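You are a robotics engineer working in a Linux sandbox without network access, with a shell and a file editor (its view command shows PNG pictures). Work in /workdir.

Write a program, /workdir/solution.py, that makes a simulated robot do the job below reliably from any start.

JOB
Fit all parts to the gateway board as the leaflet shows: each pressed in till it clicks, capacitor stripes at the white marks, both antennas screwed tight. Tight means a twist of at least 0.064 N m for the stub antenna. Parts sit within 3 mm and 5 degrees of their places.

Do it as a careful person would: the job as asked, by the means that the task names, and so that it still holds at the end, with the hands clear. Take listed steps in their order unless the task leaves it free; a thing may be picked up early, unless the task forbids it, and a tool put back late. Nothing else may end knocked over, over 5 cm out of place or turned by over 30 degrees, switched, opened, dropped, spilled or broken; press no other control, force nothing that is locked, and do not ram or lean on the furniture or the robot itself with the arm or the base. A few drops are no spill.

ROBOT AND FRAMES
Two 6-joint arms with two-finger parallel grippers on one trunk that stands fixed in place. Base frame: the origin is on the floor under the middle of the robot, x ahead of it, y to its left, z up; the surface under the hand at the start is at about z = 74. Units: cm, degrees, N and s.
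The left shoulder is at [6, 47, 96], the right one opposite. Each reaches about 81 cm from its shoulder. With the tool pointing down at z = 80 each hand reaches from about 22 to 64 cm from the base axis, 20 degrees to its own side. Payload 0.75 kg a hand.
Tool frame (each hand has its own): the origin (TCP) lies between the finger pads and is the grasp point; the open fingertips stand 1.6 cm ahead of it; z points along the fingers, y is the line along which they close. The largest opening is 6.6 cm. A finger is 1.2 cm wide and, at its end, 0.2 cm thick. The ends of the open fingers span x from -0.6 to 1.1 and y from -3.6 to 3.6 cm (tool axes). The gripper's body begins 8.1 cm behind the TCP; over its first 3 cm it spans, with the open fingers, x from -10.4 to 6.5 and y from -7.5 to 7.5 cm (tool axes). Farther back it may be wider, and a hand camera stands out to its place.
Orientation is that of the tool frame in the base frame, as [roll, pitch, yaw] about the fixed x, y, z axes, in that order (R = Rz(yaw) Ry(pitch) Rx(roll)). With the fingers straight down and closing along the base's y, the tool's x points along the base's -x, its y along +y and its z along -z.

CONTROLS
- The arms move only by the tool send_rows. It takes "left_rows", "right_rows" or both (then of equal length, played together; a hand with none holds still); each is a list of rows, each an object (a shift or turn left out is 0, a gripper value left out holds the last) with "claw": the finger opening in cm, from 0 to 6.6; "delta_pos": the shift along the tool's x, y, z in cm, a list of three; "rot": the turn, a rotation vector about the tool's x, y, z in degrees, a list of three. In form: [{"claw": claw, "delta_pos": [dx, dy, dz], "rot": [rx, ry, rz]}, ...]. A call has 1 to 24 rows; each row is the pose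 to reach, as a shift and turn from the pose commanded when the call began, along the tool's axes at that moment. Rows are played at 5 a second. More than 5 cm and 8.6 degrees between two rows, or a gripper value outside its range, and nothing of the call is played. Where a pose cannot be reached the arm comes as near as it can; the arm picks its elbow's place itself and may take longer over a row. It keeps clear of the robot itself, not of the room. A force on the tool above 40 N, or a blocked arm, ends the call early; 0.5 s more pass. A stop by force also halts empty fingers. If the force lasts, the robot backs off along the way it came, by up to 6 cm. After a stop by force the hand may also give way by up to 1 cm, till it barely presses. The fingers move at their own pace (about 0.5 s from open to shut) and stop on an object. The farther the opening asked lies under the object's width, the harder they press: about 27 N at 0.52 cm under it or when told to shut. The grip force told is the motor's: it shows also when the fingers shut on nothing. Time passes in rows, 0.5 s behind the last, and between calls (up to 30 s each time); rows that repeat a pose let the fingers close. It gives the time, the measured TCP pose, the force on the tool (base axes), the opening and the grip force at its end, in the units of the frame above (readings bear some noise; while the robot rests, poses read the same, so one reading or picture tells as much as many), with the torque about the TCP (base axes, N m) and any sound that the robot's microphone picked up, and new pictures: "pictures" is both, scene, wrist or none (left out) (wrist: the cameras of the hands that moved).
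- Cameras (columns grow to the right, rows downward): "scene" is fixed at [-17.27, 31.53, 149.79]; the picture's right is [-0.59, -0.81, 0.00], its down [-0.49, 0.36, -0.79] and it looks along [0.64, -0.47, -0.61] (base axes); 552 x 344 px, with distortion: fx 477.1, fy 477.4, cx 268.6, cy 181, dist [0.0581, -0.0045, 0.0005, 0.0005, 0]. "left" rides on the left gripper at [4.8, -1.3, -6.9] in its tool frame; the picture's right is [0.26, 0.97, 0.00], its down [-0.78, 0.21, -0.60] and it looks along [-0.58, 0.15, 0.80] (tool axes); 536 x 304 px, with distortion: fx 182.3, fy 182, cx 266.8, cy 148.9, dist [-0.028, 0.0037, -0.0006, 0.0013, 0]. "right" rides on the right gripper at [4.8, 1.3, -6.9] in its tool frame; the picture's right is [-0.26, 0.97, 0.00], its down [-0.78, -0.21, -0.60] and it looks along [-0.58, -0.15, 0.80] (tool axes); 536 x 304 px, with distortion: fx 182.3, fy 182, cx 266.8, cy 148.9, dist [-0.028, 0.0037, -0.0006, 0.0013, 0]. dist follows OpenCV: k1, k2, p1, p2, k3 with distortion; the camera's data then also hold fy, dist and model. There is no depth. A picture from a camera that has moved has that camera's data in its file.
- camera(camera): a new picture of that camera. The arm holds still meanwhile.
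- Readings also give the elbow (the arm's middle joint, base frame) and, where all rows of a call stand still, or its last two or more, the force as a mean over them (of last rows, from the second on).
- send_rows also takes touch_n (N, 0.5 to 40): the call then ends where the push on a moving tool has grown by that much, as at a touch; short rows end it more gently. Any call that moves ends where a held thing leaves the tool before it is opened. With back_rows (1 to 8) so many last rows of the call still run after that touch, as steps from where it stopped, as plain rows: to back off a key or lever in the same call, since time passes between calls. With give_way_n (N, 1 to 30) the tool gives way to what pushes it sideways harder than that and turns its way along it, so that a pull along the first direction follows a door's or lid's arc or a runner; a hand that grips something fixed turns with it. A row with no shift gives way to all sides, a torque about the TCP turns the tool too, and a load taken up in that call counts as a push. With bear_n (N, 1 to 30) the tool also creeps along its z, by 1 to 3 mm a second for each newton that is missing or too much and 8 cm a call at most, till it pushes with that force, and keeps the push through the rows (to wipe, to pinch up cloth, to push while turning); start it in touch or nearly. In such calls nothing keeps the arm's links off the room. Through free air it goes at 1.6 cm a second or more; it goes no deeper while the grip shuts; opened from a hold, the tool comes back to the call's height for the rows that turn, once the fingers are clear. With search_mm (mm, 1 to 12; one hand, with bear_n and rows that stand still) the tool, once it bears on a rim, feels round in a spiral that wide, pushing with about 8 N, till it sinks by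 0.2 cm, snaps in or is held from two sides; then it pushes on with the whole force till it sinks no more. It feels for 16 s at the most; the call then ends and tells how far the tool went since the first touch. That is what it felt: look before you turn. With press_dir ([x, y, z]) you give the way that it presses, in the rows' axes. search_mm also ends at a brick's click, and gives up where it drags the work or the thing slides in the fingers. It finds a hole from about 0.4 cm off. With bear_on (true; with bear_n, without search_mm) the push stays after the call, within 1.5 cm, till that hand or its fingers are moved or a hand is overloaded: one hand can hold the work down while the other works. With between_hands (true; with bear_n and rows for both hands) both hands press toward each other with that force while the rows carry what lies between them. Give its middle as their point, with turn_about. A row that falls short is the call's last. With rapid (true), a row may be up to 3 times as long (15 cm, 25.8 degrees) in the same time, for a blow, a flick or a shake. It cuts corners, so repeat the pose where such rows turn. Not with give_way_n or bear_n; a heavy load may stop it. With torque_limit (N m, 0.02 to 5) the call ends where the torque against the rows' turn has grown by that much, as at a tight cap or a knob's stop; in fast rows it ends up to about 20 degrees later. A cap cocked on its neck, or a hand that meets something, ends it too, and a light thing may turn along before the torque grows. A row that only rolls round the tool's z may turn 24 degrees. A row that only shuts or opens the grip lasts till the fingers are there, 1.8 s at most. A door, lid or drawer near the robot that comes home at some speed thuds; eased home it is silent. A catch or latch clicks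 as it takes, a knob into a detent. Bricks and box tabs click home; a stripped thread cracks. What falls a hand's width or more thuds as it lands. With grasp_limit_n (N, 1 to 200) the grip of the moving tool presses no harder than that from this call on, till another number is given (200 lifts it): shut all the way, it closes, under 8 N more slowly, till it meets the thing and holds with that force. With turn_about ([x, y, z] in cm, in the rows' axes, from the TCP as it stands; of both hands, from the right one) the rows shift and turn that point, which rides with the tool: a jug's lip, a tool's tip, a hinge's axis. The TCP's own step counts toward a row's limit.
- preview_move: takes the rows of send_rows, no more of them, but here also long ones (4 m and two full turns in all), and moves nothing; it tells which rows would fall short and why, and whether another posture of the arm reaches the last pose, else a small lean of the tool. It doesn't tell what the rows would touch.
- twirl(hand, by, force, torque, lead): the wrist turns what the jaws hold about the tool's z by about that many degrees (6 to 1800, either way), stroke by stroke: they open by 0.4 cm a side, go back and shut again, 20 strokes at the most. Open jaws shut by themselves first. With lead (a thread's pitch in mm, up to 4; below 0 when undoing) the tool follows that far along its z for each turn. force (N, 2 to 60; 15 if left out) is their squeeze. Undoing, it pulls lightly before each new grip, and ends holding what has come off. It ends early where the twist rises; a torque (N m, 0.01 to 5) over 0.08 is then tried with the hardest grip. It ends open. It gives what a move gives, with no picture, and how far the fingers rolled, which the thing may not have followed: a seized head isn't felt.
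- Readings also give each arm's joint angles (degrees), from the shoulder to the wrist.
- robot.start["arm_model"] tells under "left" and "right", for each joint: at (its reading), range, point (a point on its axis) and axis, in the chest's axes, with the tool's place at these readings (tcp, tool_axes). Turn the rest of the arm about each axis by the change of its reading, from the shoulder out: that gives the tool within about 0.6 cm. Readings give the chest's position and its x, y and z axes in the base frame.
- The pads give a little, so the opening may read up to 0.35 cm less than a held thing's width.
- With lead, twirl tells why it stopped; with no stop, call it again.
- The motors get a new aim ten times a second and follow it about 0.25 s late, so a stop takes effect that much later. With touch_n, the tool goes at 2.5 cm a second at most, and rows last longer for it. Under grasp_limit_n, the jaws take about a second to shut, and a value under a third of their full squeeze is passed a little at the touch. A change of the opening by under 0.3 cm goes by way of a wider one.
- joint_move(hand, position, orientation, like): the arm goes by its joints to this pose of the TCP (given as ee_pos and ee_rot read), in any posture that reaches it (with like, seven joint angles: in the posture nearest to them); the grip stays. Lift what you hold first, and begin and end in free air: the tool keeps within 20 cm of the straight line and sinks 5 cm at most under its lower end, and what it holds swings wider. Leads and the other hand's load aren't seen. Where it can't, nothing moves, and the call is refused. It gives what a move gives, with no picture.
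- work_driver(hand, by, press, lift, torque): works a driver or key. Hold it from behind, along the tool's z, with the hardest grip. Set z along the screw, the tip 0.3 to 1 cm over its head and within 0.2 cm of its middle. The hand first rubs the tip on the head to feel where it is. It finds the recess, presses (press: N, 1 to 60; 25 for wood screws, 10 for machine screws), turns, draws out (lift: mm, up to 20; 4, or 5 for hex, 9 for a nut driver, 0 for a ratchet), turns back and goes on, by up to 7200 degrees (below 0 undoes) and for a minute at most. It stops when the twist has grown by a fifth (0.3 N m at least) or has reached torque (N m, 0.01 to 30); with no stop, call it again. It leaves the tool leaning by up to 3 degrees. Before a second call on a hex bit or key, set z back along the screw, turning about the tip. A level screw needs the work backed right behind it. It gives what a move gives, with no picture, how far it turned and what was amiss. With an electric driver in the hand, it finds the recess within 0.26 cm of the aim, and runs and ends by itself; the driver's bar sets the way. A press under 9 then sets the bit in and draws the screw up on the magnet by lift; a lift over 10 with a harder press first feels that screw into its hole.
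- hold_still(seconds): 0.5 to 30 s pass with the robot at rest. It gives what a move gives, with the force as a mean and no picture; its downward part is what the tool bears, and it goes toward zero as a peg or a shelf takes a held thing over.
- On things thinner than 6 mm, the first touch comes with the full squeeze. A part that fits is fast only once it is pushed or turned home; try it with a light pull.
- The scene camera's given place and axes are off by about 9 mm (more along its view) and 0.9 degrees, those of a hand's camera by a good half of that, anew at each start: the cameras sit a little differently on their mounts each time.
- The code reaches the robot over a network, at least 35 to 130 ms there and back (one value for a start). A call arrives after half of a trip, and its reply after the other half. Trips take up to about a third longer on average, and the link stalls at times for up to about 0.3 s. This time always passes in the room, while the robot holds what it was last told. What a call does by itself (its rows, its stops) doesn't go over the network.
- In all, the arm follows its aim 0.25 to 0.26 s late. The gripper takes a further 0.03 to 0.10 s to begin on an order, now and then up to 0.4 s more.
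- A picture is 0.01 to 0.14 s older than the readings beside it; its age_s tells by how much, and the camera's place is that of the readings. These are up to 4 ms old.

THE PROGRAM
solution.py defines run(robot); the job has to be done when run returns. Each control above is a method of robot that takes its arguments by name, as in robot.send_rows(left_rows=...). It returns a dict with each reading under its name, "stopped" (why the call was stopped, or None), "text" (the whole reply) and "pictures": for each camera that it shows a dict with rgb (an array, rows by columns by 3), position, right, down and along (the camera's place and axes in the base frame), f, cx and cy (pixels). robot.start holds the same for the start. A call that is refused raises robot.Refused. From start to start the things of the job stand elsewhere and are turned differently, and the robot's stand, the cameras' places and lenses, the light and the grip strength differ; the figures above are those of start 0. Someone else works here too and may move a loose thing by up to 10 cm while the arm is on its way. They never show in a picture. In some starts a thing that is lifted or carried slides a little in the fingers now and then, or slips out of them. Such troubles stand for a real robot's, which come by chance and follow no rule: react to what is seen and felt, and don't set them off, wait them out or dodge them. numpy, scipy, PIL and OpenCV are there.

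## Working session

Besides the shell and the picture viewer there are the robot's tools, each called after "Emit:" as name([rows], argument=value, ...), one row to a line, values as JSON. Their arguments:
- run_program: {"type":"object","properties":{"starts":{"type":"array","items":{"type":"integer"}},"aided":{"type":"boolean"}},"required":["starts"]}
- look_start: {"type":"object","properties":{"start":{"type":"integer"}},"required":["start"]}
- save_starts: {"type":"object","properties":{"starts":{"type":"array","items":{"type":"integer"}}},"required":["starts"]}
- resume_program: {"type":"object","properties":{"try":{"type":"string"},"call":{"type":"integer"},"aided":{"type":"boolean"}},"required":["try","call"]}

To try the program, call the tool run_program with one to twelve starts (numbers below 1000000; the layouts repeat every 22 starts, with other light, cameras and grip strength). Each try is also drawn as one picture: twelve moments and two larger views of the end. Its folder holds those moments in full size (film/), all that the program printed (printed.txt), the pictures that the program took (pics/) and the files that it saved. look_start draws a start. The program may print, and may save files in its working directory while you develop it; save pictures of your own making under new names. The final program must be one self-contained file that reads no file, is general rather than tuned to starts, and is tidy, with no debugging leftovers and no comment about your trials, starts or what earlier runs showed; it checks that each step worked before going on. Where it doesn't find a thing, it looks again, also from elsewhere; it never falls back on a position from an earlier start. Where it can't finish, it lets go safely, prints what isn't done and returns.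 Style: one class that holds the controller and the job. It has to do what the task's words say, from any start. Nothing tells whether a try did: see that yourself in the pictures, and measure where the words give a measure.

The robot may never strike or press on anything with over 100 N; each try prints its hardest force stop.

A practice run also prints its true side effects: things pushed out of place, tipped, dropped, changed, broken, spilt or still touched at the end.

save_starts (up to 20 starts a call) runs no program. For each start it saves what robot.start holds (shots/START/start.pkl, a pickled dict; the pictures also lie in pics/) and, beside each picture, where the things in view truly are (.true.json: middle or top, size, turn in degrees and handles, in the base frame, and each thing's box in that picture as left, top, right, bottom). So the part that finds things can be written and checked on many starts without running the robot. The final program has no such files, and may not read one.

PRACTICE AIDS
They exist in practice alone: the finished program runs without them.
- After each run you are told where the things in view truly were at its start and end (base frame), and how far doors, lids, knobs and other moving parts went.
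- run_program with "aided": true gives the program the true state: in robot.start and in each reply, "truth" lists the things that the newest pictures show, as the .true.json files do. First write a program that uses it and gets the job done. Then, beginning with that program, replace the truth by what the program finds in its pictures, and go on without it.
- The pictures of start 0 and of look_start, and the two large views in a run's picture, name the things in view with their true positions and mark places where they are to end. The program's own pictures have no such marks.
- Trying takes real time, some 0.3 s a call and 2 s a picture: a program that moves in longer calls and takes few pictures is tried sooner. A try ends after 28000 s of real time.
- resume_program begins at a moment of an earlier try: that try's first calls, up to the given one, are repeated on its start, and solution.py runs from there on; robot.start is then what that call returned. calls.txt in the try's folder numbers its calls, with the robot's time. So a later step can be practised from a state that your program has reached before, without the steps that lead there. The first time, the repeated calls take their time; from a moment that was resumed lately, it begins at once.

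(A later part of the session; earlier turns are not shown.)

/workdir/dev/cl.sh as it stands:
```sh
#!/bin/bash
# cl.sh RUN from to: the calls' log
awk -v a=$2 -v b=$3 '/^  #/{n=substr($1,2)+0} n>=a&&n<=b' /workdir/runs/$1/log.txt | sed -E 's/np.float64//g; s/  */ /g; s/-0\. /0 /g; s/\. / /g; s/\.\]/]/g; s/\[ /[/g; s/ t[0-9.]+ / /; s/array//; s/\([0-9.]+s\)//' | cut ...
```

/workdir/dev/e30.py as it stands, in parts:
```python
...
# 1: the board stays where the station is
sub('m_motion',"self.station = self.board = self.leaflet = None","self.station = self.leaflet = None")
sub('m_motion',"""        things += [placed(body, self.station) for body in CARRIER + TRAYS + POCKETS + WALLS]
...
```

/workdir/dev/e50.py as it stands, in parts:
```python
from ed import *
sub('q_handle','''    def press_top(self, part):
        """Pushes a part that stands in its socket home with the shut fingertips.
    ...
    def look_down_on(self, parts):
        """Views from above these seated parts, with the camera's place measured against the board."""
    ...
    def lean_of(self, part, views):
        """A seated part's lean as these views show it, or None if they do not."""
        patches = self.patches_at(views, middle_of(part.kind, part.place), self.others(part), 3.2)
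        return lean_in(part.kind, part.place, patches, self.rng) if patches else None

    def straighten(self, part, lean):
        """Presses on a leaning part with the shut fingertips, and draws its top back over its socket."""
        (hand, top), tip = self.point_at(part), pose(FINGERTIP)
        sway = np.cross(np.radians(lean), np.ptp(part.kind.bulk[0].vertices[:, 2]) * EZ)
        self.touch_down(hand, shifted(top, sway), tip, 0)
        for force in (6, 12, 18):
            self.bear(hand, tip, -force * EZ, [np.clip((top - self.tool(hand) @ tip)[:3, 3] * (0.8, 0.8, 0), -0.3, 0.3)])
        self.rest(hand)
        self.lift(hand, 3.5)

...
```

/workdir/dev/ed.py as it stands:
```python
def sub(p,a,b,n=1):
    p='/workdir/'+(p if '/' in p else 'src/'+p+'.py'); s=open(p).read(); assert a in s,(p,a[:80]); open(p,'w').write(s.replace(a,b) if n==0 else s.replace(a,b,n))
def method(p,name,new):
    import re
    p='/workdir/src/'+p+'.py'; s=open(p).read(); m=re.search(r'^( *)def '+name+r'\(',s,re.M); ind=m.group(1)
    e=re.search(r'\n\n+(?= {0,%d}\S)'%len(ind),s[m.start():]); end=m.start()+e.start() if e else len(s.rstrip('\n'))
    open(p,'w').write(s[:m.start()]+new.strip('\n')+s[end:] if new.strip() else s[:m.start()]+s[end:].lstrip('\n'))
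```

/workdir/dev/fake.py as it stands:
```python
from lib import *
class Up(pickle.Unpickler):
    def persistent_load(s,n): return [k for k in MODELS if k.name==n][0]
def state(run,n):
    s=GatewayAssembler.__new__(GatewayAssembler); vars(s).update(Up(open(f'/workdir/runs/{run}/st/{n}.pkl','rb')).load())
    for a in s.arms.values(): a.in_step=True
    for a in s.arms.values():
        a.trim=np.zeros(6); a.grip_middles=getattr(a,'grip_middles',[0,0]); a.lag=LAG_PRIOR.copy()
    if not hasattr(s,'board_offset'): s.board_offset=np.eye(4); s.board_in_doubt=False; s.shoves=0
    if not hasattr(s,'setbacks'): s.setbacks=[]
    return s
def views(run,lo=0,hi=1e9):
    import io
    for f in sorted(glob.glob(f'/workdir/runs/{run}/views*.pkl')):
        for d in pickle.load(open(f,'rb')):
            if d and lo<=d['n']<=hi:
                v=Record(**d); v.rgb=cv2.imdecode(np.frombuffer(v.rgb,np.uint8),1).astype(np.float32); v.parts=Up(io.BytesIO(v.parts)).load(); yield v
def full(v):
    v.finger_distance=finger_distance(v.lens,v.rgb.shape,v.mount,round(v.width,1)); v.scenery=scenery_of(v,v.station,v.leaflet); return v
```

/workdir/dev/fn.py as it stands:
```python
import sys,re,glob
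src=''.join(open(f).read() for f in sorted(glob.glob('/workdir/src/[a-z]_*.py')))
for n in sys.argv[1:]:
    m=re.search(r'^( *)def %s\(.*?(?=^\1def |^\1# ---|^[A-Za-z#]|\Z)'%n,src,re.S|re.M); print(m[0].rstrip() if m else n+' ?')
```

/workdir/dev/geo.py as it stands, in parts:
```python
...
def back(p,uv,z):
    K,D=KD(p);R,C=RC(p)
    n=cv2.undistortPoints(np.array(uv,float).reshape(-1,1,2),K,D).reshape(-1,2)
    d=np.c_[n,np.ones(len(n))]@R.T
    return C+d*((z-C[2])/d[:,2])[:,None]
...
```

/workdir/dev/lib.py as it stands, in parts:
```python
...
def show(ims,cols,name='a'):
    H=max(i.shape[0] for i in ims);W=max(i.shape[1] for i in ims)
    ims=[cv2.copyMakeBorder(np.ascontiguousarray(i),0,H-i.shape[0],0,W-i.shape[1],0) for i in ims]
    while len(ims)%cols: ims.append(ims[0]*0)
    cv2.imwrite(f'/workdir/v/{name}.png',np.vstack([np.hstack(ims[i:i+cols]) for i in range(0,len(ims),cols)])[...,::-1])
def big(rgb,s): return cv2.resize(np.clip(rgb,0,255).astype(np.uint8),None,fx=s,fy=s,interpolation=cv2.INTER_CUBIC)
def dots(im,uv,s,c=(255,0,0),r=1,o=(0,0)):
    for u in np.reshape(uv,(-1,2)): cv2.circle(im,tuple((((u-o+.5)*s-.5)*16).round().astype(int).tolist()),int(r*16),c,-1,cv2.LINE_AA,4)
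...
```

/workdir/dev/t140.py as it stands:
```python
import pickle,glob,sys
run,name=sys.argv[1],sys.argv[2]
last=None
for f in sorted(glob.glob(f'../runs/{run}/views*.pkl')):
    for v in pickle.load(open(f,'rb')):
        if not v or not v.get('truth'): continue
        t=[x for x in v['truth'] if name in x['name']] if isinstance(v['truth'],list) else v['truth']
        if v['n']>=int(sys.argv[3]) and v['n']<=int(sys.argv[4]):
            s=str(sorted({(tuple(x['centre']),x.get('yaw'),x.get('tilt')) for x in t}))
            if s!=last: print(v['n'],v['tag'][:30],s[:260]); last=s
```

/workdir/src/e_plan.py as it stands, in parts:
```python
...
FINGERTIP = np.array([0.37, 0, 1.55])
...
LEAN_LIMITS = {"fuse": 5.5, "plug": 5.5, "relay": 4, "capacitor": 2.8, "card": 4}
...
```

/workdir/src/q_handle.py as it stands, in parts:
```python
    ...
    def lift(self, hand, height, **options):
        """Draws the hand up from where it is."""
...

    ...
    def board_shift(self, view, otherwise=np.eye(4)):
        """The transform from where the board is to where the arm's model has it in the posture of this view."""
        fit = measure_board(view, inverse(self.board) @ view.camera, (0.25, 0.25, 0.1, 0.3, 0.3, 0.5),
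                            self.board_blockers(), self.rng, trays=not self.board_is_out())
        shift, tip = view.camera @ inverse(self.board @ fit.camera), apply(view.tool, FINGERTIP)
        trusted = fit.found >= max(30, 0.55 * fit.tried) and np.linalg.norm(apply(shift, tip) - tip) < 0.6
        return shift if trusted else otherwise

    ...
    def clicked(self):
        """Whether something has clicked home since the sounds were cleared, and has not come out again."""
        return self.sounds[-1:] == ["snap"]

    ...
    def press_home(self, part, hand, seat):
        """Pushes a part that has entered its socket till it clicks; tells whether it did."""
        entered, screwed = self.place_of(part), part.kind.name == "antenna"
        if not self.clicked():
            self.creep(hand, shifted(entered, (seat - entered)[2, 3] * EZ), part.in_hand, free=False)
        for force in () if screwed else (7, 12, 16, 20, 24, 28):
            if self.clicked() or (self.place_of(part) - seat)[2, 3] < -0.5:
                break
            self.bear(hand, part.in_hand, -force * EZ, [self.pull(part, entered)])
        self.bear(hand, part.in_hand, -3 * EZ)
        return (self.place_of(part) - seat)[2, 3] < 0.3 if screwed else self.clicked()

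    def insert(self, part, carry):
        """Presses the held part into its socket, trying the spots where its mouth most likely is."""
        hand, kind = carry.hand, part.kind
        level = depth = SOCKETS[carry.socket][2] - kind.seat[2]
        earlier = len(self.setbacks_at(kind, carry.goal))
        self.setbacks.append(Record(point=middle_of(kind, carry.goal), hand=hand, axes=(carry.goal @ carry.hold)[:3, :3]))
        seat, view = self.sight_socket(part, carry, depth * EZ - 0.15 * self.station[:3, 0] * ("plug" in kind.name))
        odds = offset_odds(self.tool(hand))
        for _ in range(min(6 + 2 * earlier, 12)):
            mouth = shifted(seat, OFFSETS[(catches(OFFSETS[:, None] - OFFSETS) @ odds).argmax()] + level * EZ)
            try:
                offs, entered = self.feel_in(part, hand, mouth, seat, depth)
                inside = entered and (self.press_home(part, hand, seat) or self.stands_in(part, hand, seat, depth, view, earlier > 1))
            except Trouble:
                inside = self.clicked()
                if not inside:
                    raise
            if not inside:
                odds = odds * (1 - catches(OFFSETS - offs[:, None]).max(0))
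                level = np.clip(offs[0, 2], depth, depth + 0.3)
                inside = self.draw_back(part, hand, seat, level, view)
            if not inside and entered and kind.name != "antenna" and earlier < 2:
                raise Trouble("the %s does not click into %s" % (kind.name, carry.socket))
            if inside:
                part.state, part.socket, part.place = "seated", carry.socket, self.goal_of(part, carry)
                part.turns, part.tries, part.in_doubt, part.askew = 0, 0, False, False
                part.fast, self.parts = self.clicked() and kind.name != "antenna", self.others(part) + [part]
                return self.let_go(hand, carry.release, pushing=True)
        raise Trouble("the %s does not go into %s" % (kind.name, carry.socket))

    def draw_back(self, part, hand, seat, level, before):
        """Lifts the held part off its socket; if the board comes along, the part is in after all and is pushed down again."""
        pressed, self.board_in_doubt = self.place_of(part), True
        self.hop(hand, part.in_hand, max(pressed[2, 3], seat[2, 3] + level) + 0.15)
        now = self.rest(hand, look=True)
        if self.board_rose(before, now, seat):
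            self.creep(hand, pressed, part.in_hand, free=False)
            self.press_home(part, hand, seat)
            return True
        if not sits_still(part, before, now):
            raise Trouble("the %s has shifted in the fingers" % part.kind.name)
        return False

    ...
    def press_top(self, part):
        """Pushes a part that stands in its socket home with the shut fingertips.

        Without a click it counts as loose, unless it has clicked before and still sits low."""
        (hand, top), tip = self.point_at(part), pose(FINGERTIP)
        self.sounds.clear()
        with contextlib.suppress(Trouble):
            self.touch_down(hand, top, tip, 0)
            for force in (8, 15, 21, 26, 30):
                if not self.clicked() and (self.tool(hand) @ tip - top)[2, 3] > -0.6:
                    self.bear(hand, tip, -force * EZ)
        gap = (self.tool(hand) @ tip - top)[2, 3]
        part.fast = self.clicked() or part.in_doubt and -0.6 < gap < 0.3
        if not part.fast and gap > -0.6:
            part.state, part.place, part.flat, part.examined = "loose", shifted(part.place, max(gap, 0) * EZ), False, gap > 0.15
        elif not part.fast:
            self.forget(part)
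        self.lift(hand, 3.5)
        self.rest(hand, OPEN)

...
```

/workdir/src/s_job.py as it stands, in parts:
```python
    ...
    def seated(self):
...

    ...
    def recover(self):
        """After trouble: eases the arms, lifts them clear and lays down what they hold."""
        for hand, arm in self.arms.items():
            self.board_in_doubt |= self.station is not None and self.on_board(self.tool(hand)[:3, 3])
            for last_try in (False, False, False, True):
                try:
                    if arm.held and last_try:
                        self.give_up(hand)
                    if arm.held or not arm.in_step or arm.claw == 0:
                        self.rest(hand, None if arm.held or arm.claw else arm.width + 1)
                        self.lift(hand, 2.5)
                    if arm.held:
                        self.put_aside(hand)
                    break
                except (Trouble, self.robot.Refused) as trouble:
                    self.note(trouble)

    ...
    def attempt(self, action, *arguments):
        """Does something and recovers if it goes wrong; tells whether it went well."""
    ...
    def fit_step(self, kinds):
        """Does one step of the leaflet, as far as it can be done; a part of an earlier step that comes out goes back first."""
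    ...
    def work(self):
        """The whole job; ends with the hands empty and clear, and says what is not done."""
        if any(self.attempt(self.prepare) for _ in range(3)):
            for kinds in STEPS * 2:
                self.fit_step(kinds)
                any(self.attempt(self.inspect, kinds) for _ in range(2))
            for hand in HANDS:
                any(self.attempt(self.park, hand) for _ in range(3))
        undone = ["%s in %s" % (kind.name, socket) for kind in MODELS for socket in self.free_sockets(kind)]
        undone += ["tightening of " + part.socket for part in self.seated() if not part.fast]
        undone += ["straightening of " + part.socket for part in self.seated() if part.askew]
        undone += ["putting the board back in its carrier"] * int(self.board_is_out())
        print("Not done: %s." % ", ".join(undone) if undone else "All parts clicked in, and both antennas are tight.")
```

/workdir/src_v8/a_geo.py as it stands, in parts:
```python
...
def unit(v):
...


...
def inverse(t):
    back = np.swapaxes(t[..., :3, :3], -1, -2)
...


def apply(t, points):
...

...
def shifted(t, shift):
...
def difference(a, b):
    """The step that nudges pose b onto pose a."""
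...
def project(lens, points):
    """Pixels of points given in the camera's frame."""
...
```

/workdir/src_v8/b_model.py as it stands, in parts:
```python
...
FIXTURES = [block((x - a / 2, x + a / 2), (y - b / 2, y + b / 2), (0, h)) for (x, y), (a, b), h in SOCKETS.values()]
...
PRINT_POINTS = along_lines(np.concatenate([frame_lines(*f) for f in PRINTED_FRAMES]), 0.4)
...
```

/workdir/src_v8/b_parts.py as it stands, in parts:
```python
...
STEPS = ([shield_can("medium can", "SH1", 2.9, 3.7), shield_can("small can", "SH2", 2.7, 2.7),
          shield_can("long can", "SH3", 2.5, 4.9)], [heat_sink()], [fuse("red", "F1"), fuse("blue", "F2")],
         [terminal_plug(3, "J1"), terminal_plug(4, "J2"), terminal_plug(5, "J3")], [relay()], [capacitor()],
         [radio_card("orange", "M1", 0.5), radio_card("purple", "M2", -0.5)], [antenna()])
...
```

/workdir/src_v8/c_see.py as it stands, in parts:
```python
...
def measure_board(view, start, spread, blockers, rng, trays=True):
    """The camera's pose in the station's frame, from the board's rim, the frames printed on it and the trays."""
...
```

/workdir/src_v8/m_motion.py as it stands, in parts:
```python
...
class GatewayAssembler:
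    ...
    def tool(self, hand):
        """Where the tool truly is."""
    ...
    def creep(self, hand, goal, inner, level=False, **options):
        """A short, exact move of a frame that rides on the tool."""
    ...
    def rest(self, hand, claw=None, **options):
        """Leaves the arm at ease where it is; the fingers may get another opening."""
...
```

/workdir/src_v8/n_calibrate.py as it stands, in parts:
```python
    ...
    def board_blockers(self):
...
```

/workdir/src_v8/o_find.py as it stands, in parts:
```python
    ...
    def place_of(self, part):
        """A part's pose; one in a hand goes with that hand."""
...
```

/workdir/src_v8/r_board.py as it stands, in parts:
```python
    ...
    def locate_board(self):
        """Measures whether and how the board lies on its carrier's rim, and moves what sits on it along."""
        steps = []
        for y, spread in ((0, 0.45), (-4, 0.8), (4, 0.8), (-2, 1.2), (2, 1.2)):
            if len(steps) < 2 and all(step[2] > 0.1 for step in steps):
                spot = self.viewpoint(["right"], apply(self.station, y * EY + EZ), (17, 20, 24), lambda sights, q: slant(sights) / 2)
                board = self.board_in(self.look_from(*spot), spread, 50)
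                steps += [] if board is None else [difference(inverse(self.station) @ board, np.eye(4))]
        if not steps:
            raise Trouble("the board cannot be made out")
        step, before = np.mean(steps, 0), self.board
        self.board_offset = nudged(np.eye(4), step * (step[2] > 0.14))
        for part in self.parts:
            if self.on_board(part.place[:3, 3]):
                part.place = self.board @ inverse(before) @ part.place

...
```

```bash
cd /workdir/dev; grep -n "SABOTAGE" ../runs/032_start71/log.txt; ./cl.sh 032_start61 455 532 150 | grep -v -E "line_up|^CHECKPOINT|^REFIT 1 \[0 0 0 0 0" | head -90
```

```text
1167:SABOTAGE 893
 #456 dip/touch_down r* [-5.92 11.23 1.25] rv [-0.4 -0.2 -0.1] F [-5 -4 6] w 2.16 29.4 
 #457 bear/feel_in r* [-5.97 11.2 1.23] rv [-0.3 -0.2 -0.3] F [8 7 9] w 2.16 28.8 
 #458 bear/feel_in r* [-6.07 11.17 1.23] rv [-0.1 0.1 -0.4] F [9 8 15] w 2.16 29.1 
 #459 bear/feel_in r* [-6.1 11.16 1.23] rv [0 0.3 -0.6] F [6 6 19] w 2.16 29.3 
FEEL_IN 3-way plug False off [0.02 -0.18 1.26 0.22 0.77 -0.62] depth 0.92 
 #460 dip/hop r* [-6.13 11.18 1.45] rv [0.1 0.2 -0.5] F [4 4 -4] w 2.16 29.2 
 #461 rest/draw_back r* [-6.08 11.23 1.37] rv [0.3 0 -0.6] F [7 6 -2] w 2.16 29.1 
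BOARD_ROSE False 
DRAW_BACK False 
 #466 dip/touch_down r* [-6.27 11.45 1.24] rv [1 0.6 -0.4] F [-1 -1 6] w 2.16 29.5 
 #467 bear/feel_in r* [-6.35 11.39 1.26] rv [0.8 0.9 -0.3] F [-6 -5 6] w 2.16 29.1 
 #468 bear/feel_in r* [-6.37 11.36 1.25] rv [0.9 1 -0.5] F [-5 -5 12] w 2.16 29.1 
 #469 bear/feel_in r* [-6.34 11.37 1.23] rv [1.2 1.3 -0.8] F [2 2 17] w 2.16 29.7 
FEEL_IN 3-way plug False off [-0.22 0.03 1.25 1.43 1.76 -0.85] depth 0.92 
 #470 dip/hop r* [-6.27 11.46 1.83] rv [1.5 0.9 -0.8] F [8 8 -5] w 2.16 28.2 
 #471 rest/draw_back r* [-6.36 11.39 1.88] rv [1.3 1.1 -0.7] F [0 -2 -3] w 2.16 29.1 
BOARD_ROSE False 
TROUBLE the 3-way plug has shifted in the fingers
 #472 rest/recover r* [-6.36 11.36 1.81] rv [1.3 1.1 -0.7] F [15 12 -2] w 2.16 29.2 
 #473 lift/recover r* [-6.25 11.45 4.56] rv [1.6 0.7 -0.8] F [6 5 -4] w 2.16 28.6 
 #474 travel/go_over r* [-15.93 -4.47 -1.39] rv [0 -0.1 -20.3] F [2 1 3] w 2.16 28.9 
 #475 creep/lay_down r* [-16.04 -4.54 -2.29] rv [-0.2 0.2 -20 ] F [-5 -5 16] w 2.16 29.2 
 #476 creep/lay_down r* [-16 -4.49 -2.3 ] rv [0 0.2 -20.3] F [-8 -7 17] w 2.16 29.4 
 #477 rest/let_go r [-16.22 -4.45 0.89] z [-0.29 0.1 -0.95] F [-2 -2 -2] w 3.67 0.1 
 #478 lift/let_go r [-16.15 -4.35 4.44] z [-0.28 0.11 -0.95] F [-1 0 -6] w 3.67 0.0 
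 #479 travel/look_from r [-1.99 -1.21 10.22] z [0.41 0 -0.91] F [-7 -7 2] w 3.67 0.1 
 #480 rest/look_from r [-1.95 -1.16 10.23] z [0.41 0 -0.91] F [3 1 -2] w 6.56 0.0 
LOCATE_BOARD [0 0 0 0 0 0] 
 #481 travel/look_from r [-17.2 -3.56 3.49] z [0.35 -0.2 -0.91] F [0 3 3] w 6.56 0.0 
PERCEIVE 3-way plug [30.3 -23.7 74.7] up[1 0 -0] m1.23 
 #482 travel/look_from r [-18.88 -2.28 2.87] z [0.2 -0.35 -0.91] F [0 2 4] w 6.56 0.1 
 #483 travel/look_from r [-17.61 -4.92 2.84] z [-0.18 0.1 -0.98] F [2 2 4] w 6.56 0.0 
PERCEIVE 3-way plug [30.3 -23.7 74.6] up[1 0 -0.01] m1.09 ex 
 #484 travel/look_from r [-19.24 -4.55 7.63] z [0.07 -0.17 -0.98] F [6 6 -3] w 6.56 0.0 
 #485 travel/look_from r [-19.82 -2.13 2.68] z [0.35 -0.21 -0.91] F [2 2 5] w 6.56 0.1 
PERCEIVE 3-way plug [30.3 -23.7 74.6] up[1 0 -0] m1.15 ex 
PLAN 3-way plug [30.3 -23.7 74.6] up[1 0 -0] m1.15 ex -> right None slant 10>10 w2.26+1.4 tip[-0.23 0 1.81] y[0 1 0] camup 0.2>0.2 
 #486 travel/go_over r [-18.17 -3.83 1.67] z [-0.16 0.06 -0.99] F [2 2 4] w 6.56 0.1 
 #487 rest/grip r [-18.21 -3.83 1.63] z [-0.16 0.06 -0.99] F [-1 0 -1] w 3.7 0.1 
 #488 creep/grip r [-18.17 -3.67 0.29] z [-0.16 0.06 -0.99] F [-2 -2 4] w 3.7 0.1 
 #489 creep/grip r [-18.21 -3.73 -0.87] z [-0.16 0.06 -0.98] F [-4 -2 4] w 3.7 0.0 
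 #490 rest/grip r [-18.27 -3.76 -0.88] z [-0.17 0.06 -0.98] F [-3 -2 0] w 2.18 29.6 
 #491 lift/pick r* [-17.08 -4.14 1.02] rv [-15.8 -89.3 -15.8] F [-1 -1 -6] w 2.18 29.5 
REFIT 1 [0.01 0 -0.04 0 -0.27 0 ] False
 #492 travel/go_over r* [-15.24 -5.98 -0.66] rv [-47 -80.9 -46.9] F [1 1 4] w 2.18 29.1 
 #493 creep/lay_down r* [-15.25 -5.98 -2.04] rv [-47.1 -80.8 -47 ] F [-3 -2 7] w 2.18 29.2 
 #494 rest/let_go r [-15.8 -4.95 -0.9 ] z [-0.09 0.16 -0.98] F [0 0 -2] w 3.65 0.1 
 #495 lift/let_go r [-15.75 -4.88 2.57] z [-0.09 0.16 -0.98] F [-1 -2 -6] w 3.65 0.1 
 #496 travel/look_from r [13 6.7 2.76] z [0.3 0.51 -0.81] F [4 1 4] w 3.65 0.0 
 #497 rest/look_from r [12.98 6.65 2.67] z [0.3 0.51 -0.81] F [10 4 -3] w 6.6 0.1 
 #498 travel/look_from r [12.44 7.08 7.98] z [0.3 0.34 -0.89] F [-18 -9 1] w 6.6 0.1 
 #499 travel/look_from r [12 9.13 3.37] z [0.35 0.2 -0.91] F [-16 -13 3] w 6.6 0.1 
PERCEIVE 4-way plug [62.3 -10.2 75.3] up[0 0 1] m1.30 ex 
 #500 travel/look_from r [12.58 6.44 8.24] z [0.26 0.27 -0.93] F [-14 -7 -0] w 6.6 0.0 
 #501 travel/look_from r [12.97 7.16 3.1 ] z [0.2 0.35 -0.92] F [-19 -11 2] w 6.6 0.0 
PERCEIVE 4-way plug [62.3 -10.2 75.2] up[0 0 1] m1.39 ex 
PLAN 4-way plug [62.3 -10.2 75.2] up[0 0 1] m1.39 ex -> right J2 slant 30>30 w1.35+1.4 tip[0.01 -0.24 1.93] y[1 0 0] camup -0.5>-0.5 
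 #502 travel/go_over r [13.91 9.26 3.48] z [0.26 0.43 -0.87] F [4 2 3] w 6.6 0.0 
 #503 rest/grip r [13.9 9.31 3.51] z [0.26 0.43 -0.87] F [5 3 -1] w 2.77 0.0 
 #504 creep/grip r [13.7 9.51 1.65] z [0.26 0.42 -0.87] F [-16 -10 2] w 2.77 0.1 
 #506 creep/grip r [13.91 9.7 1.04] z [0.27 0.43 -0.86] F [-16 -10 4] w 2.77 0.1 
 #507 creep/grip r [13.95 9.68 1.01] z [0.27 0.43 -0.86] F [0 -1 3] w 2.77 0.0 
 #508 creep/grip r [13.87 9.6 0.78] z [0.27 0.42 -0.87] F [4 2 3] w 2.77 0.2 
 #509 rest/grip r [13.74 9.52 0.56] z [0.26 0.42 -0.87] F [2 1 -2] w 1.24 30.3 
 #510 lift/pick r* [13.9 9.66 0.46] rv [0.7 0.5 147 ] F [8 4 -5] w 1.24 29.8 
REFIT 1 [0.02 0 0.03 0 0.02 0 ] False
 #511 travel/go_over r* [0.72 10.07 5.84] rv [23.1 19.1 71.8] F [2 0 -3] w 1.24 30.1 
 #512 travel/go_over r* [-6.2 7.4 2.2] rv [-0.1 -0.1 -0.1] F [3 2 3] w 1.24 30.1 
 #513 creep/sight_socket r* [-6.27 7.31 1.42] rv [-0.2 -0.1 0.1] F [3 4 3] w 1.24 30.0 
SIGHT_SOCKET seat [-6.08 7.44 0.05] fix [-0.01 -0.06 -0.03] part-seat [-0.19 -0.13 1.37 -0.16 0.03 -0.07] 
 #518 dip/touch_down r* [-6.17 7.32 0.53] rv [-0.8 0.2 0.4] F [-11 -13 3] w 1.24 29.1 
 #519 bear/feel_in r* [-6.1 7.33 0.44] rv [-0.7 -0.1 0.4] F [-8 -9 8] w 1.24 29.9 
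FEEL_IN 4-way plug True off [-0.02 -0.11 0.39 -0.67 0.09 0.28] depth 0.92 
 #520 creep/press_home r* [-6.08 7.4 0.37] rv [-0.6 -0.3 0.1] F [5 7 6] w 1.24 30.3 
 #521 bear/press_home r* [-6.09 7.41 0.32] rv [-0.8 -0.5 0.4] F [8 12 10] w 1.24 30.1 
 #522 bear/press_home r* [-6.06 7.42 0.18] rv [-1 -1 0.9] F [9 12 13] w 1.24 30.1 
 #523 bear/press_home r* [-6.08 7.41 -0.03] rv [-1.2 -1 1.1] F [9 11 16] w 1.24 30.3 
 #524 bear/press_home r* [-6.06 7.39 -0.04] rv [-1.5 -1.5 1.4] F [8 11 22] w 1.24 30.1 
 #525 bear/press_home r* [-6.05 7.36 -0.05] rv [-1.9 -1.9 1.8] F [13 18 28] w 1.24 29.8 
 #526 bear/press_home r* [-6.03 7.41 -0.09] rv [-2.3 -2.4 2.2] F [1 0 0] w 1.24 30.4 stopped in row 2 (right hand): the force on the tool passed its l
TROUBLE the right arm was stopped: stopped in row 2 (right hand): the force on the tool passed its limit at 40 N (the readings are from after the stop
 #527 rest/recover r* [-6.04 7.41 -0.08] rv [-2.3 -2.4 2.2] F [2 3 -0] w 1.24 29.9 
 #528 lift/recover r* [-6.3 7.27 1.75] rv [-2.7 -1.8 2.1] F [-1 -1 -8] w 1.24 30.1 
 #529 travel/go_over r* [-6.55 7.14 4.4 ] rv [-3 -1.3 2.1] F [-1 0 -9] w 1.24 29.5 
 #530 swing/travel r* [-6.39 7.33 4.73] rv [-2.7 -1.6 2.1] F [-2 -3 -8] w 1.24 29.8 
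 #531 travel/go_over r* [-16.04 -20.97 -1.46] rv [0 -0.1 -0.3] F [1 2 4] w 1.24 29.8 
REFIT 1 [-0.27 0 -0.14 0 2.27 0 ] False
 #532 creep/lay_down r* [-15.95 -20.93 -2.68] rv [0.1 -0.1 -0.3] F [-6 -4 9] w 1.24 30.5 
```

```bash
cd /workdir/dev; python t140.py 031_start61 x 0 0; for n in "medium" "four-way" "five-way" "three-way"; do echo $n; python t140.py 032_start61 "$n" 215 545 | cut -c1-90 | tail -9; done; ./cl.sh 032_start61 215 250 150 | grep -E "LOCATE|PRESS_HOME|BOARD_ROSE|SHOVE"; ./cl.sh 032_start61 380 456 150 | grep -E "PLAN|PRESS_HOME|FEEL|SIGHT"
```

```text
medium
220 rest/look_from/locate_board/ch [((53.4, -14.0, 77.3), -90.0, 2)]
234 rest/look_from/locate_board/ch [((53.8, -14.0, 77.2), -90.0, 0)]
531 travel/go_over/lay_down/put_as [((51.4, -27.8, 78.8), -80.0, 9)]
four-way
220 rest/look_from/locate_board/ch [((61.9, -10.4, 75.2), 59.0, 0)]
510 lift/pick/advance/attempt [((61.9, -10.4, 78.6), 58.0, 1)]
512 travel/go_over/sight_socket/in [((41.8, -12.6, 80.4), -89.0, 1)]
513 creep/sight_socket/insert/adva [((41.7, -12.7, 79.6), -89.0, 1)]
531 travel/go_over/lay_down/put_as [((31.9, -41.0, 76.8), -90.0, 2)]
536 rest/look_from/locate_board/ch [((32.0, -40.8, 75.2), -90.0, 0)]
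five-way
220 rest/look_from/locate_board/ch [((61.8, -60.2, 75.2), 110.0, 0)]
399 lift/pick/advance/attempt [((62.1, -60.3, 78.5), 110.0, 0)]
401 travel/go_over/sight_socket/in [((41.8, -17.4, 80.3), -90.0, 1)]
402 creep/sight_socket/insert/adva [((41.7, -17.4, 79.3), -89.0, 1)]
414 rest/look_from/examine/advance [((41.9, -17.4, 77.9), -90.0, 1)]
531 travel/go_over/lay_down/put_as [((40.2, -33.1, 78.7), -80.0, 9)]
three-way
445 rest/draw_back/insert/advance [((41.9, -8.4, 79.2), -91.0, 10)]
454 rest/draw_back/insert/advance [((41.7, -8.5, 79.4), -91.0, 9)]
461 rest/draw_back/insert/advance [((41.7, -8.8, 79.0), -91.0, 10)]
471 rest/draw_back/insert/advance [((41.5, -8.6, 79.5), -91.0, 11)]
474 travel/go_over/lay_down/put_as [((31.8, -24.4, 76.2), -110.0, 9)]
480 rest/look_from/locate_board/ch [((29.7, -23.6, 74.7), -110.0, 90)]
491 lift/pick/advance/attempt [((29.7, -23.7, 77.8), -110.0, 90)]
492 travel/go_over/lay_down/advanc [((32.1, -24.9, 76.0), -150.0, 90)]
497 rest/look_from/examine/advance [((32.1, -24.9, 74.7), -150.0, 90)]
PRESS_HOME heat sink True off [-0.32 -0.39 0.63 -0.67 1.36 -0.05] 
LOCATE_BOARD [-0.32 -0.05 0.26 0.01 1.45 0.02] 
SHOVE_BOARD True 
LOCATE_BOARD [0 0 0 0 0 0] 
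PLAN 5-way plug [62.6 -60 75.2] up[-0.01 0 1 ] m1.39 ex -> right J3 slant 10>10 w3.78+1.4 tip[-0.1 0 1.46] y[0 1 0] camup 0.2>0.2 
SIGHT_SOCKET seat [-6.11 2.65 0.04] fix [-0.04 -0.05 -0.04] part-seat [-0.17 -0.04 1.26 0 0.43 -0.05] 
FEEL_IN 5-way plug True off [0.03 -0.01 0.55 0.09 -0.08 -0.01] depth 0.92 
PRESS_HOME 5-way plug True off [0.03 -0.02 -0.14 0.37 -0.18 -0.4 ] 
PLAN 3-way plug [62.5 -26.3 75.3] up[0.01 0 1 ] m1.32 ex -> right J1 slant 10>10 w2.26+1.4 tip[-0.11 0 1.46] y[0 -1 0] camup -0.2>-0.2 
SIGHT_SOCKET seat [-6.12 11.34 -0.02] fix [-0.04 -0.26 -0.1 ] part-seat [-0.06 -0.04 1.34 0.13 0.06 -0.11] 
FEEL_IN 3-way plug False off [0.12 0.06 1.22 1.07 0.58 -0.93] depth 0.92 
FEEL_IN 3-way plug False off [0.03 0.03 1.23 1.62 1.66 -1.11] depth 0.92 
FEEL_IN 3-way plug False off [-0.14 0.03 1.24 0.5 0.68 -0.63] depth 0.92 
```

```bash
cd /workdir/dev; python fn.py fit_camera; cat > t150.py <<'E'
from fake import *
import sys
rng=np.random.default_rng(0); ims=[]
for spec in sys.argv[1:]:
    run,ns=spec.split(':'); ns=[int(x) for x in ns.split(',')]
    for v in views(run,min(ns),max(ns)):
        full(v); back=inverse(v.station)
        bl=[(b,np.eye(4)) for b in FIXTURES]+[(p.kind.hull,back@p.place) for p in v.parts]
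        fit=measure_board(v,back@v.camera,0.45*np.array([1,1,1,2.5,2.5,3]),bl,rng,False)
        print(run,v.n,v.tag[:30],fit.found,fit.tried,difference(back@v.camera@inverse(fit.camera),np.eye(4)).round(2))
        if v.n==ns[0]:
            im=big(v.rgb[:,90:470],2); dots(im,project(v.lens,apply(inverse(fit.camera),PRINT_POINTS[0])),2,r=0.7,o=(90,0)); ims.append(im)
show(ims,2)
E
python t150.py 032_start60:1072,1076 032_start69:796,800
```

```text
def fit_camera(lens, camera, start, spread, stages):
    """Refines a camera's pose; each stage finds points of known lines in the picture."""
    prior = np.diag(1 / np.square(spread))
    for find, sigma in stages:
        points, normals, errors, clear = find(camera)
        points, normals, errors = points[clear], normals[clear], errors[clear]
        slopes = -step_slopes(pixel_slopes(lens, camera, points, normals), points, camera[:3, 3])
        step, information, good = robust_step(slopes, errors, sigma, prior, difference(camera, start))
        camera = nudged(camera, step)
    return Record(camera=camera, information=information, found=int(good.sum()), tried=len(clear))
032_start60 1072 rest/look_from/locate_board/ch 52 105 [ 0.02  0.05 -0.   -0.23  0.01 -0.01]
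032_start60 1073 travel/look_from/locate_board/ 56 112 [-0.03  0.01  0.01 -0.01  0.31 -0.07]
032_start60 1074 travel/look_from/locate_board/ 39 101 [ 0.05  0.04 -0.02 -0.01  0.4   0.07]
032_start60 1075 travel/look_from/locate_board/ 56 113 [ 0.   -0.04 -0.   -0.34  0.32 -0.06]
032_start60 1076 travel/look_from/locate_board/ 54 101 [-0.01  0.01 -0.04 -0.22  0.26 -0.08]
032_start69 796 rest/look_from/locate_board/ch 57 116 [-0.01 -0.   -0.08 -0.01  0.04 -0.12]
032_start69 797 travel/look_from/locate_board/ 73 139 [-0.01 -0.01  0.    0.09 -0.01 -0.11]
032_start69 798 travel/look_from/locate_board/ 52 102 [-0.02  0.04 -0.08 -0.01 -0.16 -0.21]
032_start69 799 travel/look_from/locate_board/ 66 129 [-0.01 -0.06 -0.03  0.09  0.09 -0.16]
032_start69 800 travel/look_from/locate_board/ 64 116 [ 0.   -0.01 -0.11  0.24  0.14 -0.14]
```

View /workdir/v/a.png

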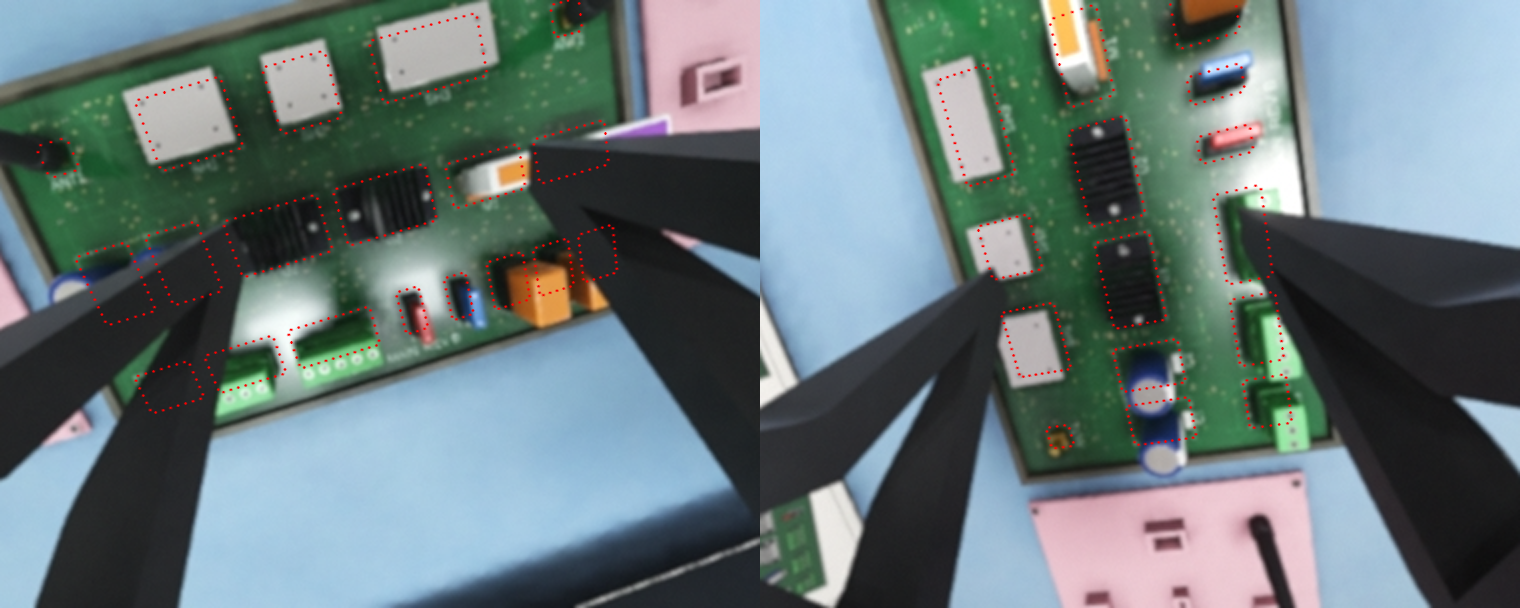

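```bash
cd /workdir/dev; cat > t151.py <<'E'
from fake import *
import sys,collections
rng=np.random.default_rng(0)
for run in sys.argv[1:]:
    o=collections.defaultdict(list)
    for v in views(run,0,528 if '61' in run else 1e9):
        k=next((t for t in('locate_board','sight_socket','look_down','draw_back') if t in v.tag),None)
        if not k or (k!='draw_back' and rng.random()<0.55): continue
        full(v); back=inverse(v.station)
        for p in v.parts:
            if p.state=='held': p.place=v.tool@p.in_hand
        bl=[(b,np.eye(4)) for b in FIXTURES]+[(p.kind.hull,back@p.place) for p in v.parts]
        fit=measure_board(v,back@v.camera,0.45*np.array([1,1,1,2.5,2.5,3]),bl,rng,False)
        tip=apply(back@v.tool,FINGERTIP)*(1,1,0); err=apply(back@v.camera@inverse(fit.camera),tip)-tip
        bad=measure_board(v,shifted(back@v.camera,3*unit(rng.normal(size=3)*(1,1,0))),0.45*np.array([1,1,1,2.5,2.5,3]),bl,rng,False)
        wrong=np.linalg.norm((bad.camera-fit.camera)[:3,3])>1
        o[k].append((fit.found/max(fit.tried,1),fit.found,abs(err[2]),bad.found/max(bad.tried,1) if wrong and bad.found>=18 else 0))
    for k,a in o.items():
        a=np.array(a); mid=(a[:,0]>0.42)&(a[:,0]<0.6)&(a[:,1]>=18)
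        print(run[4:],k[:9],len(a),'ratio',np.percentile(a[:,0],[0,20,50]).round(2),'found',np.percentile(a[:,1],[0,20,50]).round(),'zerr mid',a[mid,2].max().round(2) if mid.any() else '-','wrong',np.percentile(a[:,3],[50,90,100]).round(2))
E
python t151.py 032_start60 032_start76 032_start59 > o0.txt & python t151.py 032_start69 032_start61 032_start62 > o1.txt; wait; cat o0.txt o1.txt | tr -s ' '
```

```text
start60 sight_soc 24 ratio [0.13 0.62 0.76] found [ 7. 43. 67.] zerr mid 0.15 wrong [0.21 0.39 0.43]
start60 look_down 19 ratio [0.22 0.53 0.6 ] found [11. 45. 60.] zerr mid 0.18 wrong [0. 0.41 0.45]
start60 draw_back 1 ratio [0.5 0.5 0.5] found [5. 5. 5.] zerr mid - wrong [0. 0. 0.]
start60 locate_bo 20 ratio [0.34 0.45 0.48] found [28. 38. 50.] zerr mid 0.1 wrong [0. 0.27 0.37]
start76 sight_soc 19 ratio [0.17 0.77 0.82] found [ 1. 40. 55.] zerr mid 0.05 wrong [0. 0.33 0.46]
start76 draw_back 3 ratio [0.73 0.77 0.84] found [39. 40. 41.] zerr mid - wrong [0. 0.22 0.28]
start76 locate_bo 5 ratio [0.51 0.52 0.58] found [61. 71. 90.] zerr mid 0.04 wrong [0. 0.21 0.24]
start76 look_down 20 ratio [0.23 0.46 0.59] found [15. 41. 54.] zerr mid 0.4 wrong [0. 0.33 0.41]
start59 sight_soc 18 ratio [0.46 0.77 0.86] found [26. 36. 66.] zerr mid 0.04 wrong [0. 0.28 0.3 ]
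start59 look_down 13 ratio [0.23 0.5 0.71] found [22. 53. 70.] zerr mid - wrong [0.29 0.42 0.45]
start59 draw_back 3 ratio [0.73 0.81 0.92] found [33. 46. 66.] zerr mid - wrong [0. 0.2 0.25]
start59 locate_bo 2 ratio [0.72 0.73 0.74] found [76. 80. 85.] zerr mid - wrong [0.22 0.4 0.44]
start69 sight_soc 24 ratio [0.31 0.45 0.65] found [15. 34. 56.] zerr mid 0.1 wrong [0. 0.36 0.45]
start69 look_down 15 ratio [0.25 0.45 0.61] found [28. 43. 55.] zerr mid 0.11 wrong [0.14 0.31 0.33]
start69 draw_back 5 ratio [0.41 0.56 0.64] found [15. 23. 26.] zerr mid - wrong [0. 0. 0.]
start69 locate_bo 35 ratio [0.13 0.35 0.47] found [15. 27. 50.] zerr mid 0.09 wrong [0.15 0.29 0.34]
start61 sight_soc 11 ratio [0.39 0.65 0.91] found [24. 35. 66.] zerr mid 0.03 wrong [0.2 0.36 0.55]
start61 draw_back 10 ratio [0.6 0.61 0.92] found [32. 35. 57.] zerr mid 0.04 wrong [0.08 0.26 0.38]
start61 look_down 2 ratio [0.88 0.89 0.9 ] found [ 96. 109. 128.] zerr mid - wrong [0.28 0.35 0.37]
start61 locate_bo 1 ratio [0.77 0.77 0.77] found [98. 98. 98.] zerr mid - wrong [0.21 0.21 0.21]
start62 sight_soc 15 ratio [0.35 0.69 0.84] found [19. 43. 60.] zerr mid 0.14 wrong [0.26 0.4 0.5 ]
start62 draw_back 12 ratio [0.79 0.86 0.89] found [52. 54. 58.] zerr mid - wrong [0. 0.31 0.37]
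start62 locate_bo 2 ratio [0.76 0.77 0.79] found [ 97. 104. 116.] zerr mid - wrong [0.32 0.42 0.44]
start62 look_down 12 ratio [0.35 0.53 0.73] found [22. 53. 70.] zerr mid 0.06 wrong [0.23 0.44 0.54]
```

```bash
cd /workdir/dev; python fn.py send rest hop __init__ | cut -c1-160 | head -75
```

```text
    def send(self, hand, commands, claw=None, look=False):
        """Plays commanded poses as rows, with more between where the steps are long; with look, gives the view at the end."""
        arm = self.arms[hand]
        if claw is not None:
            arm.claw = float(np.clip(claw, 0, OPEN))
        poses = [arm.command]
        for command in commands:
            start, step = poses[-1], difference(command, poses[-1])
            count = int(max(np.linalg.norm(step[:3]) / 4.8, np.linalg.norm(step[3:]) / 8.4)) + 1
            poses += [nudged(start, step * i / count) for i in range(1, count)] + [command]
        batches = np.array_split(poses[1:], (len(poses) + 22) // 24)
        for batch in batches:
            rows = [{"claw": arm.claw, "delta_pos": step[:3, 3].tolist(), "rot": turn_vector(step[:3, :3]).tolist()}
                    for step in inverse(arm.command) @ batch]
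            pictures = "wrist" if look and batch is batches[-1] else "none"
            self.moved(hand, self.robot.send_rows(**{hand + "_rows": rows}, pictures=pictures), batch[-1])
        return self.view_of(hand) if look else None
    def rest(self, hand, claw=None, **options):
        """Leaves the arm at ease where it is; the fingers may get another opening."""
        return self.send(hand, [forward(hand, self.aim_for(hand, self.arms[hand].q, 0))], claw, **options)
    def hop(self, hand, inner, height):
        """Lifts a frame on the tool off what it touches, to at least this height."""
        for more in (0.1, 0.2, 0.35, 0.5):
            if (self.tool(hand) @ inner)[2, 3] < height:
                self.dip(hand, inner, height + more, free=False)
    def __init__(self, robot):
        self.robot = robot
        self.rng = np.random.default_rng(0)
        self.arms = {hand: Record(command=None, in_step=False, claw=OPEN, offsets=np.zeros(6), base=np.eye(4),
                                  mount=MOUNT[hand], mount_fits=[], board_fits=[], lag_data=[], lag=LAG_PRIOR.copy(),
                                  trim=np.zeros(6), masks={}, held=None, mat_colours=[], grip_middles=[0])
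                     for hand in HANDS}
        self.station = self.leaflet = None
        self.board_offset, self.board_in_doubt, self.shoves = np.eye(4), False, 0
        self.parts, self.sounds, self.vacated, self.setbacks = [], [], [], []
        self.calibration = np.zeros(36)
        self.take(robot.start)
        for arm in self.arms.values():
            arm.command = arm.reading

    @property
```

```bash
cd /workdir/dev; grep -n -A26 "    def moved" ../src/m_motion.py | cut -d- -f2- | cut -c1-150; cat > e51.py <<'E'
from ed import *
sub('m_motion','self.board_offset, self.board_in_doubt, self.shoves = np.eye(4), False, 0','self.board_offset, self.board_in_doubt, self.shoves, self.print_shares = np.eye(4), False, 0, []')
method('r_board','board_in','''
    def is_clear(self, fit, least):
        """Whether a fit has found this many points of the board's print, and about as large a share as pictures lately show."""
        self.print_shares.append(fit.found / max(fit.tried, 1))
        return fit.found >= least and self.print_shares[-1] >= np.clip(0.8 * np.median(self.print_shares[-9:]), 0.42, 0.56)

    def board_in(self, view, spread, least):
        """The board's pose by its own print in a view, or None if fewer than that many points of it are recognised."""
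        fit = measure_board(view, inverse(self.board) @ view.camera, spread * np.array([1, 1, 1, 2.5, 2.5, 3]),
                            self.board_blockers(), self.rng, trays=False)
        return view.camera @ inverse(fit.camera) if self.is_clear(fit, least) else None
''')
sub('r_board','spread, 50)','spread, 42)')
sub('q_handle','''        trusted = fit.found >= max(30, 0.55 * fit.tried) and np.linalg.norm(apply(shift, tip) - tip) < 0.6
        return shift if trusted else otherwise''','''        return shift if self.is_clear(fit, 30) and np.linalg.norm(apply(shift, tip) - tip) < 0.6 else otherwise''')
sub('q_handle','''            if self.clicked() or (self.place_of(part) - seat)[2, 3] < -0.5:''','''            if self.clicked() or (self.place_of(part) - seat)[2, 3] < -0.5 or np.linalg.norm(self.arms[hand].force) > 33:''')
sub('q_handle','''                inside = self.clicked()
                if not inside:''','''                inside = self.clicked() or self.arms[hand].held and self.draw_back(part, hand, seat, level, view)
                if not inside:''')
sub('q_handle','''            self.creep(hand, pressed, part.in_hand, free=False)
            self.press_home(part, hand, seat)
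''','''            with contextlib.suppress(Trouble):
                self.creep(hand, pressed, part.in_hand, free=False)
                self.press_home(part, hand, seat)
''')
sub('s_job','''                    if arm.held or not arm.in_step or arm.claw == 0:
                        self.rest(hand, None if arm.held or arm.claw else arm.width + 1)''','''                    shut = arm.claw <= max(arm.width - 0.3, 0)
                    if arm.held or shut or not arm.in_step:
                        self.rest(hand, arm.width + 1 if shut and not arm.held else None)''')
method('r_align','inspect','''
    def inspect(self, kinds, press_all):
        """Looks whether the seated parts of these kinds stand upright, and presses those that lean, or all of them.

        A capacitor tips most easily, and only its lean shows finely enough to be checked again after a press."""
        limits = {kind.name: limit for kind in kinds for name, limit in LEAN_LIMITS.items() if name in kind.name}
        parts = [part for part in self.seated() if part.kind.name in limits and part.fast]
        for last_look in (False, False, False, True):
            views, doubtful = self.look_down_on(parts), []
            for part in parts:
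                lean, fine = self.lean_of(part, views), part.kind.name == "capacitor"
                part.askew = lean is not None and np.linalg.norm(lean) > limits[part.kind.name]
                if (part.askew or press_all and (lean is None or not fine)) and not last_look:
                    self.straighten(part, np.zeros(3) if lean is None else lean)
                    doubtful += [part] if fine else []
            parts = doubtful
''')
sub('r_align','''        self.rest(hand)
        self.lift(hand, 3.5)''','''        part.askew = False
        self.rest(hand)
        self.lift(hand, 3.5)''')
sub('s_job','''            for kinds in STEPS * 2:
                self.fit_step(kinds)
                any(self.attempt(self.inspect, kinds) for _ in range(2))''','''            for last_round, kinds in itertools.product((False, True), STEPS):
                self.fit_step(kinds)
                any(self.attempt(self.inspect, kinds, last_round) for _ in range(3))''')
E
python e51.py; python fn.py park | head -20;  ./cl.sh 032_start70 1140 1146 170 | head -12; grep -c . /dev/null; ./cl.sh 032_start68 320 326 150 | head
```

```text
46:    def moved(self, hand, reply, command):
        """Notes the outcome of a move; one that was stopped or that lost the held part is trouble."""
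        arm = self.arms[hand]
        self.take(reply)
        arm.command = command
        if reply["stopped"] or "out of reach" in reply["text"]:
            self.lose_step(hand)
        if arm.held and arm.width < max(arm.held.gripped - 0.45, arm.held.gripped / 2):
            self.place_of(arm.held)
            self.forget(arm.held)
            arm.held = None
            raise Trouble("the %s hand lost its part" % hand)
        if "pop" in self.heard and not (arm.held and "snap" in self.sounds):
            self.note_pop(hand)
        if reply["stopped"]:
            raise Trouble("the %s arm was stopped: %s" % (hand, reply["stopped"]))

    def lose_step(self, hand):
        """Notes that the robot's command is no longer known exactly, and guesses it from the readings."""
        arm = self.arms[hand]
        arm.trim = np.zeros(6)
        arm.command, arm.in_step = forward(hand, self.aim_for(hand, arm.q, 0)), False

    def tool_at(self, hand, q):
        arm = self.arms[hand]
        return arm.base @ forward(hand, q + arm.offsets)

    def park(self, hand):
        """Takes an arm out of the other one's way."""
        if np.abs(self.arms[hand].q - PARKED).max() > 3:
            self.travel(hand, PARKED)
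 #1140 travel/look_from r [-5.16 4.48 6.87] z [-0.3 -0.51 -0.81] F [5 3 -4] w 2.76 0.0 
 #1141 rest/look_from r [-5.11 4.53 6.84] z [-0.3 -0.51 -0.81] F [8 5 -2] w 6.58 0.1 
 #1142 travel/look_from r [-4.86 7.86 7.44] z [-0.35 -0.2 -0.92] F [10 5 -4] w 6.58 0.1 
 #1143 travel/look_from r [-4.68 12.19 7.95] z [-0.34 -0.2 -0.92] F [13 8 -0] w 6.58 0.1 
TROUBLE the right arm did not get where it was sent
 #1144 rest/recover r [-4.69 12.19 7.95] z [-0.34 -0.2 -0.92] F [12 8 -0] w 6.58 0.1 
 #1145 lift/recover r [-4.42 12.37 10.39] z [-0.31 -0.17 -0.93] F [6 4 -4] w 6.58 0.1 
PLAN relay [47.3 -36.7 78.5] up[0 0 1] m0.93 -> right None slant 50>40 w2.40+1.4 tip[0 -0.12 1.62] y[1 0 0] camup -0.8>0.6 
 #1146 travel/go_over r [-4.32 12.44 11.28] z [-0.31 -0.17 -0.94] F [-19 -13 -1] w 6.58 0.0 
TROUBLE the right arm did not get where it was sent
0
 #320 creep/line_up r [-16.16 -5.22 0.21] z [0.59 -0.09 -0.8 ] F [0 0 -4] w 3.21 0.1 
 #321 creep/grip r [-16.09 -5.16 -0.8 ] z [0.6 -0.09 -0.8 ] F [-10 -2 18] w 3.31 3.2 
 #322 rest/grip r [-16.07 -5.33 -0.77] z [0.6 -0.1 -0.8] F [0 -1 -1] w 2.31 1.1 stopped in row 1 (right hand): the force on the tool passed its limit 
TROUBLE the right arm was stopped: stopped in row 1 (right hand): the force on the tool passed its limit at 40 N (the readings are from after the stop
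 #323 rest/recover r [-16.07 -5.35 -0.77] z [0.6 -0.1 -0.8] F [-1 -1 -0] w 1.81 29.6 
 #324 lift/recover r [-16.18 -5.49 1.67] z [0.59 -0.1 -0.8 ] F [3 3 -7] w 1.81 29.0 
CHECKPOINT 324 blue fuse [32.9 -35.1 74.2] up[0 1 0.06] m1.29 cpu 80
 #325 travel/look_from r [-16.26 -5.49 5.44] z [0.59 -0.1 -0.8 ] F [-2 0 -6] w 1.81 29.2 
 #326 swing/travel r [-16.21 -5.44 5.27] z [0.59 -0.1 -0.8 ] F [-4 -3 4] w 1.81 29.9 
```

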